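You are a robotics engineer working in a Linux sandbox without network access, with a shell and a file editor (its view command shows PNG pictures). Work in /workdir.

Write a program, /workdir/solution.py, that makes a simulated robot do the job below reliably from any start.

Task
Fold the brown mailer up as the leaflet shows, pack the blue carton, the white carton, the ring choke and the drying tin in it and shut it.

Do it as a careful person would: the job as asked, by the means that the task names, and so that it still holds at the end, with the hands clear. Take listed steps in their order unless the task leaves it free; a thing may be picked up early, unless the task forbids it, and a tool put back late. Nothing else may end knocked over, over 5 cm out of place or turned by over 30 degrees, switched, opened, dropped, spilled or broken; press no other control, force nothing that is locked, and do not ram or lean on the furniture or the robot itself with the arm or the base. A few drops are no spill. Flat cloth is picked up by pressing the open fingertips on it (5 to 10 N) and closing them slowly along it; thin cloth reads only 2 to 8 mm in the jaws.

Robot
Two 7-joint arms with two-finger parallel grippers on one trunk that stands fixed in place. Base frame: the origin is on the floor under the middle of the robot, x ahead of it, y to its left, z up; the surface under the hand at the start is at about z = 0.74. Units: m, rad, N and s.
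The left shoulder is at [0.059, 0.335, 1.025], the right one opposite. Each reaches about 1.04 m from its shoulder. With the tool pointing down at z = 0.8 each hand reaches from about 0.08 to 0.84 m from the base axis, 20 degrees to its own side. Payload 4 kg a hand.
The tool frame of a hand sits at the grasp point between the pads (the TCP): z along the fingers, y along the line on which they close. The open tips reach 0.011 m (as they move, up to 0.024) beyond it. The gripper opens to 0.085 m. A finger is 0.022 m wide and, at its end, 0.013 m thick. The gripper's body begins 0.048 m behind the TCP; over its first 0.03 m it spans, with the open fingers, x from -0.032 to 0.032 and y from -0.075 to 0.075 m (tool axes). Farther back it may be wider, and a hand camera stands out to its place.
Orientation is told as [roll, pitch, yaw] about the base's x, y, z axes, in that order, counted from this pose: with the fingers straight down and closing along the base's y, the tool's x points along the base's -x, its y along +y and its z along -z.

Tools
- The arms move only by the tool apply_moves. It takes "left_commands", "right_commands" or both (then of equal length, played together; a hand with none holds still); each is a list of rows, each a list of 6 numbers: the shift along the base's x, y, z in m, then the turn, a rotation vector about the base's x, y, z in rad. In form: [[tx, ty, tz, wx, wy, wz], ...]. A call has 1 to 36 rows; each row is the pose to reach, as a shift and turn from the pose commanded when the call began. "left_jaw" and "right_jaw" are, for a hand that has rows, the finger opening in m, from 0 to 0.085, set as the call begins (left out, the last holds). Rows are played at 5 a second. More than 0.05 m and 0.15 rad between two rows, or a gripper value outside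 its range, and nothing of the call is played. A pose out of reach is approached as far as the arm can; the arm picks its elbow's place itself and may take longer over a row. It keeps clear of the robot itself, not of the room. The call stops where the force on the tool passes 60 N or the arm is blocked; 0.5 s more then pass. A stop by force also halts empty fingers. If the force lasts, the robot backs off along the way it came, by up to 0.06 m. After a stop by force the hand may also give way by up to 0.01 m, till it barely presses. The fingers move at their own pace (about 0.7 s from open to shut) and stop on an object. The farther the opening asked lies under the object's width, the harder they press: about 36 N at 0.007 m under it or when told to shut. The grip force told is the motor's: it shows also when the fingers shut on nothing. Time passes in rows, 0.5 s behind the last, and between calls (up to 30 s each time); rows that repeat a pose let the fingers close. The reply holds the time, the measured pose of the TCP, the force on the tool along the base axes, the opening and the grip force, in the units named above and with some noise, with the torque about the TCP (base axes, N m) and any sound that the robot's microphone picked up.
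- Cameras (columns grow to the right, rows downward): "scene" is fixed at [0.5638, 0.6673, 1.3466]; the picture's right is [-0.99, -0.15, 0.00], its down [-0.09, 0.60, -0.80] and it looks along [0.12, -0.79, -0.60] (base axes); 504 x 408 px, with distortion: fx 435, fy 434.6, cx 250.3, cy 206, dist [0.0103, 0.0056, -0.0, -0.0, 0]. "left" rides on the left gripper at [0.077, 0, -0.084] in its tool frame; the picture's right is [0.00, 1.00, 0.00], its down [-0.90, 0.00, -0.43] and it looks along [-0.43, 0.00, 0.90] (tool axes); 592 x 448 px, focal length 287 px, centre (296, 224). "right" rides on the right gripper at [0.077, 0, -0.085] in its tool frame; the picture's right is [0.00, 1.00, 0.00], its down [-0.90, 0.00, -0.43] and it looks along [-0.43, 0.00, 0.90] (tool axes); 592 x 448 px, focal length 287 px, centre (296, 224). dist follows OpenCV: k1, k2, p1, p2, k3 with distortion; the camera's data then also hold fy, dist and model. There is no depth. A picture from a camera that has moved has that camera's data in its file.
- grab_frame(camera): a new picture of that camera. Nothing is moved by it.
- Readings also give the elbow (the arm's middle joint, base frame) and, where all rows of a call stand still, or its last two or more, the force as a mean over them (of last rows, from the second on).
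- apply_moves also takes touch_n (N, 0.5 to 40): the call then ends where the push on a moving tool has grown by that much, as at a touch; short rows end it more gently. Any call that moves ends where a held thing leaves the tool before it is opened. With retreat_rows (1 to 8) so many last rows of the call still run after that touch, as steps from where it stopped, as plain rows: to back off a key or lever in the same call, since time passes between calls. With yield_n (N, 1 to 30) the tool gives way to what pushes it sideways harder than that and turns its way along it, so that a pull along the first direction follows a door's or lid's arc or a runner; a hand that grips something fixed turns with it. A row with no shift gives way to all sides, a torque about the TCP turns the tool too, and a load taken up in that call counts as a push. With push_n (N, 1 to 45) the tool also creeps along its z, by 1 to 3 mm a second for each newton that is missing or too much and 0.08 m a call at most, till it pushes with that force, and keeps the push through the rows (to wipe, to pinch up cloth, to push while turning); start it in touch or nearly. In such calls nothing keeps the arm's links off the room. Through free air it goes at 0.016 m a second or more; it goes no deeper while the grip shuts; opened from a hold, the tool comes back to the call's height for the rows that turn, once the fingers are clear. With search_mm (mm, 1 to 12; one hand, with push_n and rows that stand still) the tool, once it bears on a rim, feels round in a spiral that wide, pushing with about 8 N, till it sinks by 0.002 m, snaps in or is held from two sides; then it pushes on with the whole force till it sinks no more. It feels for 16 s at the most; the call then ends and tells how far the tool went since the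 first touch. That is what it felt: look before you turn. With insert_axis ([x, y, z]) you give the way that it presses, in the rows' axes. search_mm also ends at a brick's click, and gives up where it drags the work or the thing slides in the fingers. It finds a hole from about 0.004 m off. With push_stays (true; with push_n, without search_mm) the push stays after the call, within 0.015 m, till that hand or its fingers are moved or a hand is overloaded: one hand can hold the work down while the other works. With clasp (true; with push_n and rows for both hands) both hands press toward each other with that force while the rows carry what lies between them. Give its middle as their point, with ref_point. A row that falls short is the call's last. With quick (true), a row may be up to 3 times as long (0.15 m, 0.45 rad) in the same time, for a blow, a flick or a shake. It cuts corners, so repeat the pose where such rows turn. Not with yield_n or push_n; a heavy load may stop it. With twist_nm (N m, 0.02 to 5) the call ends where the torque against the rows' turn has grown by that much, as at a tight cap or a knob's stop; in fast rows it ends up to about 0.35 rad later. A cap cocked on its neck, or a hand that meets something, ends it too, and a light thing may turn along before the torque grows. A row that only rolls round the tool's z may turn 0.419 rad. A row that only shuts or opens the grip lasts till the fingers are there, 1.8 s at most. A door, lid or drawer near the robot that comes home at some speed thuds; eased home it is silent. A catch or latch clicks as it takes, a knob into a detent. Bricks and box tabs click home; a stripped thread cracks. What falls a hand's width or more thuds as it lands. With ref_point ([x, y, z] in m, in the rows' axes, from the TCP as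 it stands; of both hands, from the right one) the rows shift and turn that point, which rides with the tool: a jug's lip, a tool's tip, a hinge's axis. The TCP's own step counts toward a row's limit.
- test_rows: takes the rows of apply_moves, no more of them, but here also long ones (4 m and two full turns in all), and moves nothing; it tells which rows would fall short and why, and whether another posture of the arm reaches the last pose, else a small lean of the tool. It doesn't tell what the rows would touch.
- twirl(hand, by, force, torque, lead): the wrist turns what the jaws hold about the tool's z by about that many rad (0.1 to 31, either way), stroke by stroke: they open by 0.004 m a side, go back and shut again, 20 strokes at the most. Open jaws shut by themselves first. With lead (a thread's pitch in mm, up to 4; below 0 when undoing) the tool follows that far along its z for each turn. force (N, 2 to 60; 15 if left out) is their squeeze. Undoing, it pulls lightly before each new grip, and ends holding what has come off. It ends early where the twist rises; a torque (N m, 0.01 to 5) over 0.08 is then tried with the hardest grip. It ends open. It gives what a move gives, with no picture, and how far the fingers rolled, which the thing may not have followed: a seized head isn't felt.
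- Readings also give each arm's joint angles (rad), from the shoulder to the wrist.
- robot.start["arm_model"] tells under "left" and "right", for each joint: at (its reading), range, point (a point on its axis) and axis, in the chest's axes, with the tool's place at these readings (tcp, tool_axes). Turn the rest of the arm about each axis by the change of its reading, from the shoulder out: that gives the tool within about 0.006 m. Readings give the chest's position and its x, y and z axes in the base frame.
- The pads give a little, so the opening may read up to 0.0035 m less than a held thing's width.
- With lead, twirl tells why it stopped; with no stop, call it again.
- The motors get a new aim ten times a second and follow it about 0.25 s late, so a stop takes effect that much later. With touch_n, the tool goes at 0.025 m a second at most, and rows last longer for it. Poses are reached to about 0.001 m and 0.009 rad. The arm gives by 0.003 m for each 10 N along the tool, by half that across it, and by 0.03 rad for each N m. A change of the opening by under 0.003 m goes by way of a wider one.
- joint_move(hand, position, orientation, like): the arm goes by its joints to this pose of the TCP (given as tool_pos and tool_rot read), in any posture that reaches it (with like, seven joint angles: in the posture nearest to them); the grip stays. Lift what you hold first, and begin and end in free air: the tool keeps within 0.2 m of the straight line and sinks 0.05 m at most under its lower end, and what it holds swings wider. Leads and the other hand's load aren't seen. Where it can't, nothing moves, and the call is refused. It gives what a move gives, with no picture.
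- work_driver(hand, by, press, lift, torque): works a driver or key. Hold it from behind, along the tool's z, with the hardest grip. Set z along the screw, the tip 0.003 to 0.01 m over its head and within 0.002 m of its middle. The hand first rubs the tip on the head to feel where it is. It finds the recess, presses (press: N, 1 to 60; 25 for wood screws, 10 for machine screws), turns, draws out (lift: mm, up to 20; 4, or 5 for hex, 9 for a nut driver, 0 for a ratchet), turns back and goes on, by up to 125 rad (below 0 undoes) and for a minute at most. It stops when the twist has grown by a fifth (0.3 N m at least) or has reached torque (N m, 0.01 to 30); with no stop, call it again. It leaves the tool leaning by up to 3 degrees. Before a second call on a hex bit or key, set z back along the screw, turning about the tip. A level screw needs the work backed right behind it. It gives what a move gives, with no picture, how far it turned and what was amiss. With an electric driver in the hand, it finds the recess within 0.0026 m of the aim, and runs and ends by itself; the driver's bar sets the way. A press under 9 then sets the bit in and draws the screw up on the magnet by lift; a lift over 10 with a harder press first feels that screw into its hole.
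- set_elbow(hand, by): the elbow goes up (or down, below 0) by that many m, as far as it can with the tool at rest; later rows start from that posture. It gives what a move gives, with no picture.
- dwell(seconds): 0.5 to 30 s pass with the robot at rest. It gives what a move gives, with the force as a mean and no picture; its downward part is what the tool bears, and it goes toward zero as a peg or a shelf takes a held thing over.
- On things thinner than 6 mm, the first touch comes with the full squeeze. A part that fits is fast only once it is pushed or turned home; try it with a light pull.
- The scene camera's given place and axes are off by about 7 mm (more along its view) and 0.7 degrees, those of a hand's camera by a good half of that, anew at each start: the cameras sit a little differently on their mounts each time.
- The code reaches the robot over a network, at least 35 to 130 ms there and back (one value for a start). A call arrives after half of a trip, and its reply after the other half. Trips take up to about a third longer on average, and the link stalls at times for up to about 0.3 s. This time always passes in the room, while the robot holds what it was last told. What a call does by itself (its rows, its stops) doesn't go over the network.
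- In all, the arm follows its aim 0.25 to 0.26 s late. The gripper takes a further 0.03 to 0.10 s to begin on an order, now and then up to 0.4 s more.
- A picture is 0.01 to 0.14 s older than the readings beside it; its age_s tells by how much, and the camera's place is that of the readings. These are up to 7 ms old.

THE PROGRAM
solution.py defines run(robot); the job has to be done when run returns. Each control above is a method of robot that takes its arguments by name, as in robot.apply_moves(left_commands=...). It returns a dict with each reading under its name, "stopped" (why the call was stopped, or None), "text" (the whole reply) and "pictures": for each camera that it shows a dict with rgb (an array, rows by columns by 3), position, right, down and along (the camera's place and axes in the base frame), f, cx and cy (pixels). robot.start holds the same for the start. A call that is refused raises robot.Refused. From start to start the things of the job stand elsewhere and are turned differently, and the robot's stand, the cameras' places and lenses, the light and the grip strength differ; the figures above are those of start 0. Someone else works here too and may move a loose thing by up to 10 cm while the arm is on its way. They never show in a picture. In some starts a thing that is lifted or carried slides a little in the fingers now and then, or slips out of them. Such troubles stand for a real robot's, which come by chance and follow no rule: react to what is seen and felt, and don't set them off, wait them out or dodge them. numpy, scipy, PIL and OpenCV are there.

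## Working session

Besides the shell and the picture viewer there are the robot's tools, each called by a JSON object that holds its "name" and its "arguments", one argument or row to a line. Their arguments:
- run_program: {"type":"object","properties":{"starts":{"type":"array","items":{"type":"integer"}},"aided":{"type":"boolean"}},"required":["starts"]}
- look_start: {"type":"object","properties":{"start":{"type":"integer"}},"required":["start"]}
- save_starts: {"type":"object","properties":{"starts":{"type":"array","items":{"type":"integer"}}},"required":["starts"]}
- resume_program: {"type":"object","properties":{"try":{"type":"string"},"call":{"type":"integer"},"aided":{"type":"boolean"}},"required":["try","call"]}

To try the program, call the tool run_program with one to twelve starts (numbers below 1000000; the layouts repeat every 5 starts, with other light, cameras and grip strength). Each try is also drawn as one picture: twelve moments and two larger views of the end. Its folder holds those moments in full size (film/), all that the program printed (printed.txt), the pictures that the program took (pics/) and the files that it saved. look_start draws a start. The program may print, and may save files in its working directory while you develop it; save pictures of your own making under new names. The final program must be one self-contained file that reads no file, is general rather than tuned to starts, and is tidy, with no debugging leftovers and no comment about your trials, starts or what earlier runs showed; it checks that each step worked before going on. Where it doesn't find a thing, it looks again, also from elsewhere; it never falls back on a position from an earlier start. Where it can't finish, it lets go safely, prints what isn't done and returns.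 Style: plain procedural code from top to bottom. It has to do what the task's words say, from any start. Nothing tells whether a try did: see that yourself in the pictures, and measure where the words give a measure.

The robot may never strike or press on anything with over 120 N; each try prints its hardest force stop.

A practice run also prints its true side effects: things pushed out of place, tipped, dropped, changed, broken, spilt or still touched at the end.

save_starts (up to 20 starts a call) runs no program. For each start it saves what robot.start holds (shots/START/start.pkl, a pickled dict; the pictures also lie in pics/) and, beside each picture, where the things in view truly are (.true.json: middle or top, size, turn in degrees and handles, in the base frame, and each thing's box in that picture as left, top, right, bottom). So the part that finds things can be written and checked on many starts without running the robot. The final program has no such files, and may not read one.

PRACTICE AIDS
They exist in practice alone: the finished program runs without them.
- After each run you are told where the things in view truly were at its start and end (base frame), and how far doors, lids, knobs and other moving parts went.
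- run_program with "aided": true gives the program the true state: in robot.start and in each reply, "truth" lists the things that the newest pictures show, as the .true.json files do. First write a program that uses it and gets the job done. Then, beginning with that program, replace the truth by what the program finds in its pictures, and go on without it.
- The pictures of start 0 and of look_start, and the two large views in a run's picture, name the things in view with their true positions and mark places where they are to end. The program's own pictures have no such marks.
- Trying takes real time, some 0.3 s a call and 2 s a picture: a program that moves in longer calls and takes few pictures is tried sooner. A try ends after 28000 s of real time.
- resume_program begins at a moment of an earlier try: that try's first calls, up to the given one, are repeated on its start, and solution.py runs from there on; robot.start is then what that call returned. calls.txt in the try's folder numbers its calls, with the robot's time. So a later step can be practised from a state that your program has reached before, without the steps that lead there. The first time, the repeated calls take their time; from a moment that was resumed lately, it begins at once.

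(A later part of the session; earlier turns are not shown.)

```bash
cd /workdir; ls; ls runs | tail -30; wc src/*
```

```text
__pycache__
clean_047.py
dev
pics
runs
shots
solution.py
src
src_046
start0
041_start20
042_start20
043_start21
043_start22
043_start23
043_start24
044_start25
044_start26
044_start28
044_start29
045_start28
045_start29
045_start32
045_start33
046_start30
046_start31
046_start34
046_start38
046_start43
046_start47
047_start10059
047_start1050
047_start2051
047_start3052
047_start4053
047_start5054
047_start6055
047_start7056
047_start8057
047_start9058
    6    62   313 src/00_head.py
  248  1207  8918 src/10_motion.py
   64   434  3036 src/20_mailer.py
  177  1113  8916 src/30_seeing.py
  142   971  7351 src/40_items.py
  278  1730 12473 src/50_fold.py
  223  1406 10375 src/60_pack.py
   91   574  4129 src/70_shut.py
  102   557  5002 src/80_job.py
 1331  8054 60513 total
```

```bash
cd /workdir; cat src/00_head.py src/10_motion.py src/20_mailer.py
```

```text
"""Fold the mailer blank into a box, pack the four items in it and shut it.

The hand cameras measure the mailer by fitting a model of its panels to their
pictures, and find the items by their tints.  After each step the mailer is
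measured again; a step that did not work is done once more from what is seen.
"""
import contextlib
import itertools
import math
import re

import cv2
import numpy as np
from scipy.optimize import minimize
from scipy.spatial.transform import Rotation

HAND = {1: 'left', -1: 'right'}          # a side is +1 (left) or -1 (right)
DOWN = np.diag([-1.0, 1.0, -1.0])        # tool axes at orientation [0, 0, 0]
STATE = {}
KNOWN = {}


class Trouble(Exception):
    """A step did not go as planned."""


# ---------------------------------------------------------------- geometry
# Lengths are in mm and angles in degrees; only the robot's calls use m and rad.
# A pose is a 4 x 4 matrix.  The mailer's frame has its origin on the table under
# the middle of the bottom, u toward the lid, v to the left and z up.

def sin(angle):
    return math.sin(math.radians(angle))


def cos(angle):
    return math.cos(math.radians(angle))


def shift(x, y, z):
    pose = np.eye(4)
    pose[:3, 3] = x, y, z
    return pose


def turn(axis, angle, about=None):
    a, b = {'x': (1, 2), 'y': (2, 0), 'z': (0, 1)}[axis]
    pose = np.eye(4)
    pose[a, a] = pose[b, b] = cos(angle)
    pose[b, a], pose[a, b] = sin(angle), -sin(angle)
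    if about is not None:
        pose[:3, 3] = np.asarray(about) - pose[:3, :3] @ about
    return pose


def carried(pose, points):
    return np.asarray(points, float) @ pose[:3, :3].T + pose[:3, 3]


def flat_pose(x, y, yaw):
    return shift(x, y, KNOWN['table']) @ turn('z', yaw)


def yaw_of(pose):
    return np.degrees(np.arctan2(pose[1, 0], pose[0, 0]))


def finger_length(opening):
    """How far the fingertips reach beyond the grasp point."""
    return 24 + 0.0674 * opening - 0.002634 * opening ** 2


def tips(point, side=0, out=0, back=0, spin=0, opening=0):
    """Tool pose with the middle of the fingertips at point.

    The hand leans by out toward its own side and by back toward the robot.  At
    spin 0 the fingers close along v and the camera faces the robot; at spin 90
    they close along u and the camera is on the inner side.
    """
    pose = turn('x', -side * out) @ turn('y', -back) @ turn('z', side * spin)
    pose[:3, :3] = pose[:3, :3] @ DOWN
    pose[:3, 3] = np.asarray(point, float) - pose[:3, 2] * finger_length(opening)
    return pose


def against(panel, radius, along, **lean):
    """Tool pose whose closed fingertip touches the outside of a panel.

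    panel is a frame on the crease: x runs across the panel, y along the crease and
    z into the box.  The fingertip lies radius from the crease.
    """
    axes = tips((0, 0, 0), **lean)[:3, :3]
    depth = 1.5 + np.abs(panel[:3, 2] @ axes[:, :2]) @ (11, 8)
    return tips((panel @ (radius, along, -depth, 1))[:3], **lean)


# ------------------------------------------------------------------ motion

def order(control, **arguments):
    """Call one of the robot's controls; keep its readings and count the clicks that it heard."""
    try:
        reply = getattr(STATE['robot'], control)(**arguments)
    except STATE['robot'].Refused as refusal:
        raise Trouble(f'{control} was refused: {refusal}')
    STATE['reply'] = {**STATE['reply'], **reply}
    STATE['clicks'] += str(reply.get('heard')).count('click')
    return reply


def reading(side, name):
    return np.array(STATE['reply'][f'{HAND[side]}_{name}'], float)


def measured(side):
    pose = shift(*1000 * reading(side, 'tool_pos'))
    pose[:3, :3] = Rotation.from_euler('xyz', reading(side, 'tool_rot')).as_matrix() @ DOWN
    return pose


def gap(side):
    return 1000 * float(reading(side, 'gripper_width'))


def difference(a, b):
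    """Shift and rotation vector (rad) that lead from pose a to pose b."""
    return b[:3, 3] - a[:3, 3], Rotation.from_matrix(b[:3, :3] @ a[:3, :3].T).as_rotvec()


def between(a, b, part):
    offset, rotation = difference(a, b)
    pose = shift(*a[:3, 3] + part * offset)
    pose[:3, :3] = cv2.Rodrigues(part * rotation)[0] @ a[:3, :3]
    return pose


def spin_of(side, pose):
    """How far the hand is turned about its fingers, within the range of its wrist."""
    x, z = pose[:3, 0], pose[:3, 2]
    level = x + x[2] / (1 - z[2]) * (z - (0, 0, 1))
    return (side * np.degrees(np.arctan2(-level[1], -level[0])) + 45) % 360 - 45


def blend(side, a, b, count):
    """count poses that lead from a to b, turning the wrist the way that it can go."""
    spin = spin_of(side, b) - spin_of(side, a)
    b = b @ turn('z', side * spin)
    return [between(a, b, part) @ turn('z', -side * spin * part) for part in np.arange(1, count + 1) / count]


def rows_needed(side, a, b, step):
    poses = blend(side, a, b, 8)
    return max(np.linalg.norm(b[:3, 3] - a[:3, 3]) / step, 8 * np.linalg.norm(difference(a, poses[0])[1]) / 0.135)


def rows_along(paths, step):
    """Cut the hands' paths into equally many rows of step mm at the most."""
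    count = max(len(path) for path in paths.values())
    paths = {side: [STATE['aim'][side]] + list(path) + [path[-1]] * (count - len(path))
             for side, path in paths.items()}
    rows = {side: [] for side in paths}
    for i in range(count):
        n = max(1, int(np.ceil(max(rows_needed(side, path[i], path[i + 1], step) for side, path in paths.items()) - 1e-3)))
        for side, path in paths.items():
            rows[side] += blend(side, path[i], path[i + 1], n)
    return rows


def move(paths, step=40, jaws=None, rest=0, **options):
    """Lead the hands through paths = {side: [poses]}, step mm a row; return why it stopped."""
    rows = {side: poses + poses[-1:] * rest for side, poses in rows_along(paths, step).items()}
    jaws = {f'{HAND[side]}_jaw': float(opening) / 1000 for side, opening in (jaws or {}).items()}
    resumptions = 6
    STATE['last'] = next(iter(paths))
    while any(rows.values()):
        if -1 in rows and reading(-1, 'elbow')[1] < -0.52:
            order('set_elbow', hand='right', by=0.15)     # keeps it off the room's wall
        call = {}
        for side, poses in rows.items():
            steps = [difference(STATE['aim'][side], pose) for pose in poses[:36]]
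            call[f'{HAND[side]}_commands'] = [[*map(float, d / 1000), *map(float, w)] for d, w in steps]
        reply = order('apply_moves', **call, **jaws, **options)
        why = reply['stopped'] or next((key for key in reply if 'out of reach' in key), None)
        jaws = {}
        if not why:
            STATE['aim'].update({side: poses[:36][-1] for side, poses in rows.items()})
            rows = {side: poses[36:] for side, poses in rows.items()}
            continue
        aims = STATE['aim']
        STATE['aim'] = {side: measured(side) for side in HAND}      # a stop makes both hands give up their aims
        if 'left the tool' not in why or not resumptions:
            return why
        # Card that slides off a pushing finger is reported like a lost load.
        resumptions -= 1
        row = min(int(re.search(r'row (\d+)', why).group(1)), len(next(iter(rows.values()))))
        rows = rows_along({side: rows[side][row - 1:] if side in rows else [aims[side]] for side in HAND}, step)
    return None


def move_both(paths, **options):
    """Like move, but the hands have to get there."""
    why = move(paths, **options)
    if why:
        raise Trouble(f'a hand did not get through: {why}')


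def go(side, *path, jaw=None, **options):
    move_both({side: path}, jaws=None if jaw is None else {side: jaw}, **options)


def take_posture(side, pose, joints):
    """Bring the hand to a pose in free air, with the arm's joints near these if there is a way."""
    orientation = Rotation.from_matrix(pose[:3, :3] @ DOWN).as_euler('xyz')
    for _ in range(2):
        try:
            order('joint_move', hand=HAND[side], position=(pose[:3, 3] / 1000).tolist(), orientation=orientation.tolist(), like=joints)
            STATE['aim'][side] = measured(side)
            return
        except Trouble:
            move({side: [shift(0, side * 30, 40) @ STATE['aim'][side]]})
    go(side, pose)


def set_jaw(side, opening):
    go(side, STATE['aim'][side], jaw=opening, rest=2)


def pinch(side, panel):
    set_jaw(side, 0)
    if not 0.8 < gap(side) < 12:
        raise Trouble(f'the {HAND[side]} fingers missed the {panel}')


def rise(side, height, jaw=None):
    go(side, shift(0, 0, height) @ STATE['aim'][side], jaw=jaw)


def bear_down(side, force, most=20):
    """Lower the hand's aim, by most mm at the most, till it presses with about this force; tell whether it does."""
    for _ in range(6):
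        depth = min((force - reading(side, 'force')[2]) / 2, most)
        if depth < 1:
            break
        go(side, shift(0, 0, -depth) @ STATE['aim'][side], step=3, rest=2)
        most -= depth
    return reading(side, 'force')[2] > 0.5 * force


def withdraw(side, length, jaw=None):
    """Draw the hand back along its fingers."""
    go(side, STATE['aim'][side] @ shift(0, 0, -length), jaw=jaw)


def wait(seconds):
    order('dwell', seconds=seconds)
# -------------------------------------------------------------- the mailer
# KNOWN holds the mailer's place, the angles of its creases (0 is flat), the table's
# height and the errors of the hand cameras' mounts, all as last measured.

LID = 114.5             # from the lid's crease to the tuck's crease
FRONT_HINGE = (-59, 0, 1.5)
BACK_HINGE = (59, 0, 1.5)
ENDS = {-1: 'front', 1: 'back'}
CREASES = ['front wall', 'back wall', 'lid', 'tuck'] + [
    f'{hand} {part}' for hand in HAND.values()
    for part in ('front ear', 'back ear', 'outer wall', 'wall top', 'inner wall', 'wing')]


def mailer_frame(known=KNOWN):
    return shift(known['x'], known['y'], known['table']) @ turn('z', known['yaw'])


# A panel's frame lies on its crease: x runs across the panel, y along the crease and z into the box.

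def wall_frame(end, angle):
    return turn('z', 90 - 90 * end) @ shift(59, 0, 1.5) @ turn('y', -angle)


def ear_frame(end, side, wall, angle):
    return wall_frame(end, wall) @ turn('z', 90 * side * end) @ shift(95, 0, 0) @ turn('y', -angle)


def side_frame(side, angle):
    return turn('z', 90 * side) @ shift(98.4, 0, 1.5) @ turn('y', -angle)


def lid_frame(angle, wall=89):
    return wall_frame(1, wall) @ shift(57.5, 0, 0) @ turn('y', -angle)


def wing_frame(side, angle, lid):
    return lid @ turn('z', 90 * side) @ shift(87, 0, 0) @ turn('y', -angle)


def mailer_panels(known):
    """The corners of each panel of the 3 mm card, in the base frame."""
    def both(*half):
        return [(x, y * sign) for x, y in half for sign in (1, -1)]

    lid = lid_frame(known['lid'], known['back wall'])
    panels = [(shift(0, 0, 1.5), both((-59, 98.4), (59, 98.4))),
              (wall_frame(-1, known['front wall']), both((0, 95), (58, 95))),
              (wall_frame(1, known['back wall']), both((0, 95), (57.5, 95))),
              (lid, both((0, 87), (LID, 87))),
              (lid @ shift(LID, 0, 0) @ turn('y', -known['tuck']), both((0, 82.5), (34, 82.5), (46, 76), (52.5, 64)))]
    for side, hand in HAND.items():
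        outer = side_frame(side, known[f'{hand} outer wall'])
        top = outer @ shift(57.9, 0, 0) @ turn('y', -known[f'{hand} wall top'])
        inner = top @ shift(6.7, 0, 0) @ turn('y', -known[f'{hand} inner wall'])
        wing = (0, 1.5), (18, 9.5), (28.5, 19.5), (41, 36.5), (49, 50.5), (49, 90.5), (0, 108)
        panels += [(outer, both((0, 60.5), (57.9, 60.5))), (top, both((0, 58), (6.7, 56.5))),
                   (inner, both((0, 56.5), (56.8, 53))),
                   (wing_frame(side, known[f'{hand} wing'], lid), [(x, -side * y) for x, y in wing])]
        for end, name in ENDS.items():
            ear = (0, 3), (54, 3), (55, 39.7), (30, 54), (0, 56)
            frame = ear_frame(end, side, known[f'{name} wall'], known[f'{hand} {name} ear'])
            panels.append((frame, [(x, -side * end * y) for x, y in ear]))
    place = mailer_frame(known)
    return [carried(place @ frame, [(x, y, z) for x, y in outline for z in (-1.5, 1.5)]) for frame, outline in panels]
```

```bash
cd /workdir; cat src/30_seeing.py src/40_items.py
```

```text
# ------------------------------------------------------------------ seeing

SURVEY_POSTURE = [-0.49, 0.29, -0.84, 1.58, 0.35, 1.08, 2.72]
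WATCH_POSTURE = [-0.53, 0.73, -0.48, 1.51, -0.42, 1.11, 1.93]
MOUNT_ERRORS = {'right': 3, 'down': 3, 'along': 6, 'pitch': 0.4, 'pan': 0.4, 'roll': 0.4}


def take_view(side):
    """A picture of a hand's camera, as warmth (red against blue) and light, both relative to the mat."""
    picture = order('grab_frame', camera=HAND[side])['pictures'][HAND[side]]
    pose = shift(*1000 * np.array(picture['position']))
    pose[:3, :3] = np.column_stack([picture['right'], picture['down'], picture['along']])
    colour = np.log(cv2.GaussianBlur(np.float32(picture['rgb']), (0, 0), 0.7) + 4)
    view = {'side': side, 'pose': pose, 'f': picture['f'], 'centre': np.array([picture['cx'], picture['cy']]) - 0.5}
    warmth, light = colour[..., 0] - colour[..., 2], colour.mean(axis=2)
    if side not in STATE['mat']:
        grid = [(x, side * y, KNOWN['table']) for x in range(510, 800, 10) for y in range(150, 500, 10)]
        on_table = sampled(np.dstack([warmth, light]), project(view, np.array(grid)))
        on_table = on_table[on_table[:, 1] > np.nanpercentile(on_table[:, 1], 80) - 0.5]
        STATE['mat'][side] = np.median(on_table[on_table[:, 0] < np.percentile(on_table[:, 0], 15) + 0.1], axis=0)
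    view['warmth'], view['light'] = warmth - STATE['mat'][side][0], light - STATE['mat'][side][1]
    view['card'] = card_mask(view)
    return view


def camera_pose(view, known=KNOWN):
    right, down, along, pitch, pan, roll = (known[view['side'], name] for name in MOUNT_ERRORS)
    return view['pose'] @ shift(right, down, along) @ turn('x', pitch) @ turn('y', pan) @ turn('z', roll)


def project(view, points, known=KNOWN):
    local = carried(np.linalg.inv(camera_pose(view, known)), points)
    return view['centre'] + view['f'] * local[:, :2] / np.maximum(local[:, 2:], 20)


def sampled(image, pixels):
    """The image's values at the pixels; NaN outside it."""
    pixels = np.float32(pixels)[None]
    return cv2.remap(np.float32(image), pixels[..., 0], pixels[..., 1], cv2.INTER_NEAREST, borderValue=(np.nan,) * 4)[0]


def silhouette(view, solids, known=KNOWN):
    """The part of the picture that these convex solids cover."""
    image = np.zeros(view['light'].shape, np.uint8)
    pixels = np.int32(np.round(16 * project(view, np.vstack(solids), known)))
    for corners in np.split(pixels, np.cumsum([len(solid) for solid in solids])[:-1]):
        cv2.fillConvexPoly(image, cv2.convexHull(corners), 1, shift=4)
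    return image


def fit_solids(views, masks, solids_of, guess, spread, scales):
    """Adjust the numbers named in spread till the solids cover, in each view, what its mask shows.

    A mask is 1 on the thing, 0 beside it and NaN where something may hide it.  spread tells how
    far each number may be from the guess; scales are the sizes of blur, from coarse to fine.
    """
    def errors(values):
        known = {**guess, **dict(zip(spread, values))}
        solids = solids_of(known)
        return [np.nan_to_num(silhouette(view, solids, known) - mask) for view, mask in zip(views, masks)]

    def blurred(values, scale):
        small = [cv2.resize(e, None, fx=1 / scale, fy=1 / scale, interpolation=cv2.INTER_AREA) for e in errors(values)]
        return np.concatenate([cv2.GaussianBlur(image, (0, 0), 1).ravel() for image in small])

    start, width = np.array([guess[name] for name in spread], float), np.array(list(spread.values()), float)
    values = start.copy()
    for scale in scales:
        error = blurred(values, scale)
        probes = np.minimum(width / 2, scale / 2)
        slope = np.column_stack([blurred(values + probe, scale) - blurred(values - probe, scale) for probe in np.diag(probes)]) / (2 * probes)
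        weighted = slope.T * (4 / (1 + (error / 0.3) ** 2))
        values -= np.linalg.solve(weighted @ slope + np.diag(width ** -2), weighted @ error + (values - start) / width ** 2)
    return {**guess, **dict(zip(spread, values))}


def card_mask(view):
    mask = np.clip((view['warmth'] - 0.2) / 0.25, 0, 1)
    fingers = view['light'] < -1
    fingers[:250] &= view['warmth'][:250] < 0.4
    mask[cv2.dilate(cv2.morphologyEx(np.uint8(fingers), cv2.MORPH_OPEN, np.ones((5, 5))), np.ones((11, 11))) > 0] = np.nan
    return mask


def watch_pose(side):
    """From here a hand's camera sees the whole mailer, and the hand is clear of it."""
    return mailer_frame() @ tips((10, side * 240, 175), side, out=40, spin=90)


def survey_pose(side):
    """From here a hand's camera sees its half of the table."""
    return flat_pose(545, side * 270, 0) @ tips((0, 0, 310), side, back=18)


def far_pose(side):
    """From here a hand's camera looks down on the far part of the table."""
    return flat_pose(730, side * 280, 0) @ tips((0, 0, 210), side, back=25, spin=180)


def views_from(pose_of, posture=None, jaw=None):
    """A view from each hand at pose_of(side), with the arms' joints near this posture."""
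    why = move({side: [pose_of(side)] for side in HAND}, jaws=jaw and dict.fromkeys(HAND, jaw), rest=2)
    for side in HAND:
        if posture and (why or np.abs(reading(side, 'joint angles') - posture).max() > 0.35):
            take_posture(side, pose_of(side), posture)
            wait(0.5)
    return [take_view(side) for side in HAND]


def misfit(views, known):
    """Which part of the pixels along the mailer's outline, as known, disagrees with the views."""
    errors = []
    for view in views:
        model = silhouette(view, mailer_panels(known), known)
        outline = cv2.morphologyEx(model, cv2.MORPH_GRADIENT, np.ones((17, 17))) > 0
        errors += [np.abs(model - view['card'])[outline & np.isfinite(view['card'])]]
    errors = np.concatenate(errors)
    return errors.mean() if len(errors) > 2000 else 1


def wrong_pixels(views, known):
    return sum(np.nansum(np.abs(silhouette(view, mailer_panels(known), known) - view['card'])) for view in views)


def fit_mailer(views, guess, spread, scales=(16, 16, 8, 8, 4, 4, 2, 2)):
    masks = [view['card'] for view in views]
    return fit_solids(views, masks, mailer_panels, guess, {'x': 40, 'y': 40, 'yaw': 20, **spread}, scales)


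def search_mailer(views):
    """Find the mailer in these views, starting from one rough guess after another; tell whether it was found."""
    for x, y, yaw in [(0, 0, 0), (0, 0, 30), (0, 0, -30), (90, 0, 0), (0, 90, 0), (0, -90, 0), (0, 0, 60), (0, 0, -60)]:
        guess = {**KNOWN, 'x': KNOWN['x'] + x, 'y': KNOWN['y'] + y, 'yaw': KNOWN['yaw'] + yaw}
        found = fit_mailer(views, guess, {'x': 100, 'y': 100, 'yaw': 40}, (48, 48, 48, 32, 32, 32, 16, 16, 8, 8, 4))
        if misfit(views, found) < 0.3 and 470 < found['x'] < 800 and abs(found['y']) < 250:
            KNOWN.update(found)
            return True
    return False


def measure_mailer(views, expected):
    """Fit the mailer to the views.  A crease that was just folded may stand at any angle up to the expected one."""
    spread = {name: 8 if name in expected or name.endswith(('front wall', 'back wall')) else 3
              for name in CREASES if name in expected or (KNOWN[name] and name not in STATE['locked'])}
    known = fit_mailer(views, {**KNOWN, **expected}, {}, (16, 8, 4))
    groups = [tuple(expected)] if 'tuck' in expected else [(name,) for name in expected]
    for _ in range(2):
        for names in groups:
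            angles = itertools.product(*(range(0, int(expected[name]) + 1, 10) for name in names))
            trials = [known] + [{**known, **dict(zip(names, values))} for values in angles]
            known = min(trials, key=lambda trial: wrong_pixels(views, trial) + 300 * (trial is not known))
        known = fit_mailer(views, known, spread)
    return known


def look_at_mailer(expected):
    """Measure where the mailer lies and how its creases stand; look from higher up if it is not where it was."""
    for _ in range(3):
        views = views_from(watch_pose, WATCH_POSTURE)
        known = measure_mailer(views, expected)
        if misfit(views, known) < 0.2:
            KNOWN.update(known)
            return views
        KNOWN.update({name: known[name] for name in expected})
        search_mailer(views_from(survey_pose, SURVEY_POSTURE))
    raise Trouble('the mailer cannot be made out')


def find_edge(views):
    """Where the mat ends toward the robot: there the warmth of the room gives way to that of the mat."""
    xs = np.arange(400, 560, 0.5)
    edges = []
    for view in views:
        lines = np.array([sampled(view['warmth'], project(view, [(x, view['side'] * y, KNOWN['table']) for x in xs])) for y in range(60, 400, 6)])
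        profile = np.ma.median(np.ma.masked_where(~(lines < 0.4), lines), axis=0).filled(np.nan)
        edges.append(xs[4 + np.nan_to_num(profile[:-8] - profile[8:]).argmax()])
    return np.median(edges) - 2
# --------------------------------------------------------------- the items

# Length, width and height of each item, and the ranges of warmth in which it may show.
SIZES = {'blue carton': (56, 36, 22), 'white carton': (56, 36, 22), 'ring choke': (40, 40, 20), 'drying tin': (34, 34, 20)}
TINTS = {'blue carton': [(-9, -0.3)], 'white carton': [(low, 0.45) for low in (0.02, 0.05, 0.08, 0.11, 0.14, 0.17)],
         'ring choke': [(1.0, 9), (1.3, 9)], 'drying tin': [(0.8, 9), (1.1, 9)]}
DARKEST = {'blue carton': -2, 'white carton': -0.6, 'ring choke': -1.6, 'drying tin': -0.8}
FINGER_ROW = 272        # the open fingers show below this row of a hand's picture
PIXEL = np.array([(-0.4, -0.4), (-0.4, 0.4), (0.4, -0.4), (0.4, 0.4)])
PLACES = {}             # x, y and yaw of each item that is still to be packed, as last seen
PACKED = {}             # the same for the packed ones


def block(length, width, *heights):
    return [(a * length / 2, b * width / 2, z) for a in (1, 0, -1) for b in (1, 0, -1) for z in heights]


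def disc(diameter, *heights):
    return [(diameter / 2 * cos(a), diameter / 2 * sin(a), z) for a in range(0, 360, 20) for z in heights]


def in_box(place):
    u, v, _ = carried(np.linalg.inv(mailer_frame()), (*place[:2], 0))
    return KNOWN['left outer wall'] > 80 and abs(u) < 59 and abs(v) < 95


def item_frame(place):
    """The frame under an item at this place: on the table, on the box's bottom or on a packed item."""
    stacked = any(math.dist(place[:2], other[:2]) < 28 for other in PACKED.values())
    return flat_pose(*place) @ shift(0, 0, in_box(place) * (24 if stacked else 3))


def item_corners(name, place):
    length, width, height = SIZES[name]
    return carried(item_frame(place), disc(width, 0, height) if length == width else block(length, width, 0, height))


def tinted_part(name):
    """What shows in an item's tint: the ring's windings, the tin's yellow label, all of a carton."""
    return {'ring choke': disc(39, 9, 14) + disc(32, 19), 'drying tin': block(23, 16, 20)}.get(name, block(56, 36, 0, 22))


def on_plane(view, pixels, height):
    """The points that show at these pixels, if they lie height above the table."""
    camera = camera_pose(view)
    rays = np.insert((pixels - view['centre']) / view['f'], 2, 1, axis=-1) @ camera[:3, :3].T
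    return camera[:3, 3] + rays * (KNOWN['table'] + height - camera[2, 3]) / np.minimum(rays[..., 2:], -0.01)


def patches(view, name):
    """The convex outlines of the patches in an item's tint that stand out and are wholly seen."""
    warmth, light = view['warmth'], view['light']
    x = on_plane(view, np.dstack(np.meshgrid(*map(np.arange, light.shape[::-1]))), 0)[..., 0]
    outlines = []
    for low, high in TINTS[name]:
        mask = (low < warmth) & (warmth < high)
        if name == 'white carton':          # the room around the table is just as grey
            mask &= (light > -1.2) & (KNOWN['edge'] + 3 < x) & (x < KNOWN['edge'] + 475)
            mask = cv2.morphologyEx(np.uint8(mask), cv2.MORPH_OPEN, cv2.getStructuringElement(cv2.MORPH_ELLIPSE, (7, 7)))
        for contour in cv2.findContours(np.uint8(mask), cv2.RETR_EXTERNAL, cv2.CHAIN_APPROX_SIMPLE)[0]:
            left, top, width, height = cv2.boundingRect(contour)
            if cv2.contourArea(contour) < 25 or not (0 < left < light.shape[1] - width and 0 < top < FINGER_ROW - height):
                continue
            distance = cv2.distanceTransform(cv2.fillPoly(np.ones(light.shape, np.uint8), [contour], 0), cv2.DIST_L2, 3)
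            inside, around = distance == 0, (2 < distance) & (distance < 6)
            tint, brightness = np.median(warmth[inside]), np.percentile(light[inside], 75)
            blends = np.mean(abs(warmth[around] - tint) < 0.07)
            shadow = name == 'white carton' and brightness < np.median(light[around]) + 0.1
            if abs(tint) > 0.08 and blends < 0.25 and brightness > DARKEST[name] and not shadow:
                outlines.append(cv2.convexHull(np.float32(contour + PIXEL).reshape(-1, 2)))
    return outlines


def spot_item(view, name):
    """How well (0 to 1) the likeliest patch of the picture matches an item, and the item's place."""
    def mismatch(place, outline, part):
        model = cv2.convexHull(np.float32(project(view, carried(flat_pose(*place), part))))
        areas = cv2.contourArea(model), cv2.contourArea(outline)
        common = min(cv2.intersectConvexConvex(model, outline)[0], *areas)
        return 1 - common / (sum(areas) - common)

    found = [(0, None)]
    for outline in patches(view, name):
        middle = np.array(cv2.minAreaRect(outline)[0])
        floor = item_frame((*on_plane(view, middle, 20)[:2], 0))[2, 3] - KNOWN['table']
        part = np.array(tinted_part(name)) + (0, 0, floor)
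        x, y, _ = on_plane(view, middle, part[:, 2].mean())
        place = min(((x, y, yaw) for yaw in range(0, 180, 15)), key=lambda place: mismatch(place, outline, part))
        if 0 < x - KNOWN['edge'] < 475 and abs(y) < 520 and mismatch(place, outline, part) < 0.5:
            fit = minimize(mismatch, place, (outline, part), 'Nelder-Mead',
                           options={'initial_simplex': place + 4 * np.eye(4, 3), 'xatol': 0.2, 'fatol': 0.002})
            found.append((1 - fit.fun, tuple(fit.x)))
    return max(found, key=lambda sighting: sighting[0])


def sight_items(views, names, least=0.75):
    """Note the places of the items that these views show; return the names of the others."""
    missing = []
    for name in names:
        match, place = max((spot_item(view, name) for view in views), key=lambda sighting: sighting[0])
        if match > least:
            PLACES[name] = place
        else:
            missing.append(name)
    return missing


def way_out(side, pose, height, stations=(150, 190, 265)):
    """Poses that lead a hand up and then out over the mailer's side, clear of its walls and its lid."""
    box = mailer_frame()
    _, v, z = carried(np.linalg.inv(box) @ pose, (0, 0, 22))
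    stations = [side * v] + [station for station in stations if station > side * v]
    return [shift(*box[:3, :3] @ (0, side * station - v, max(height, 90 * (station < 170), z) - z)) @ pose for station in stations]


def route(side, goal, height):
    """Poses that lead a hand from where it is to above the goal."""
    return way_out(side, STATE['aim'][side], height) + way_out(side, goal, height)[::-1]


def above_box(side):
    return mailer_frame() @ tips((5, 0, 110), side, back=12)


def view_into_box(side):
    near = np.linalg.norm((STATE['aim'][side] - above_box(side))[:2, 3]) < 80
    go(side, *([] if near else route(side, above_box(side), 110)), above_box(side), jaw=85, rest=2)
    view = take_view(side)
    go(side, mailer_frame() @ tips((5, side * 265, 125), side, back=12))
    return view


def find_items(names):
    """Look for these items from one place after another."""
    for pose_of, posture in (survey_pose, SURVEY_POSTURE), (far_pose, None), (watch_pose, WATCH_POSTURE):
        if names:
            names = sight_items(views_from(pose_of, posture, 85), names)
    if names and KNOWN['left outer wall'] > 80:
        names = sight_items([view_into_box(1)], names, 0.55)
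    move_both({side: [watch_pose(side)] for side in HAND})
    if names:
        raise Trouble(f'the {names[0]} is nowhere to be seen')
```

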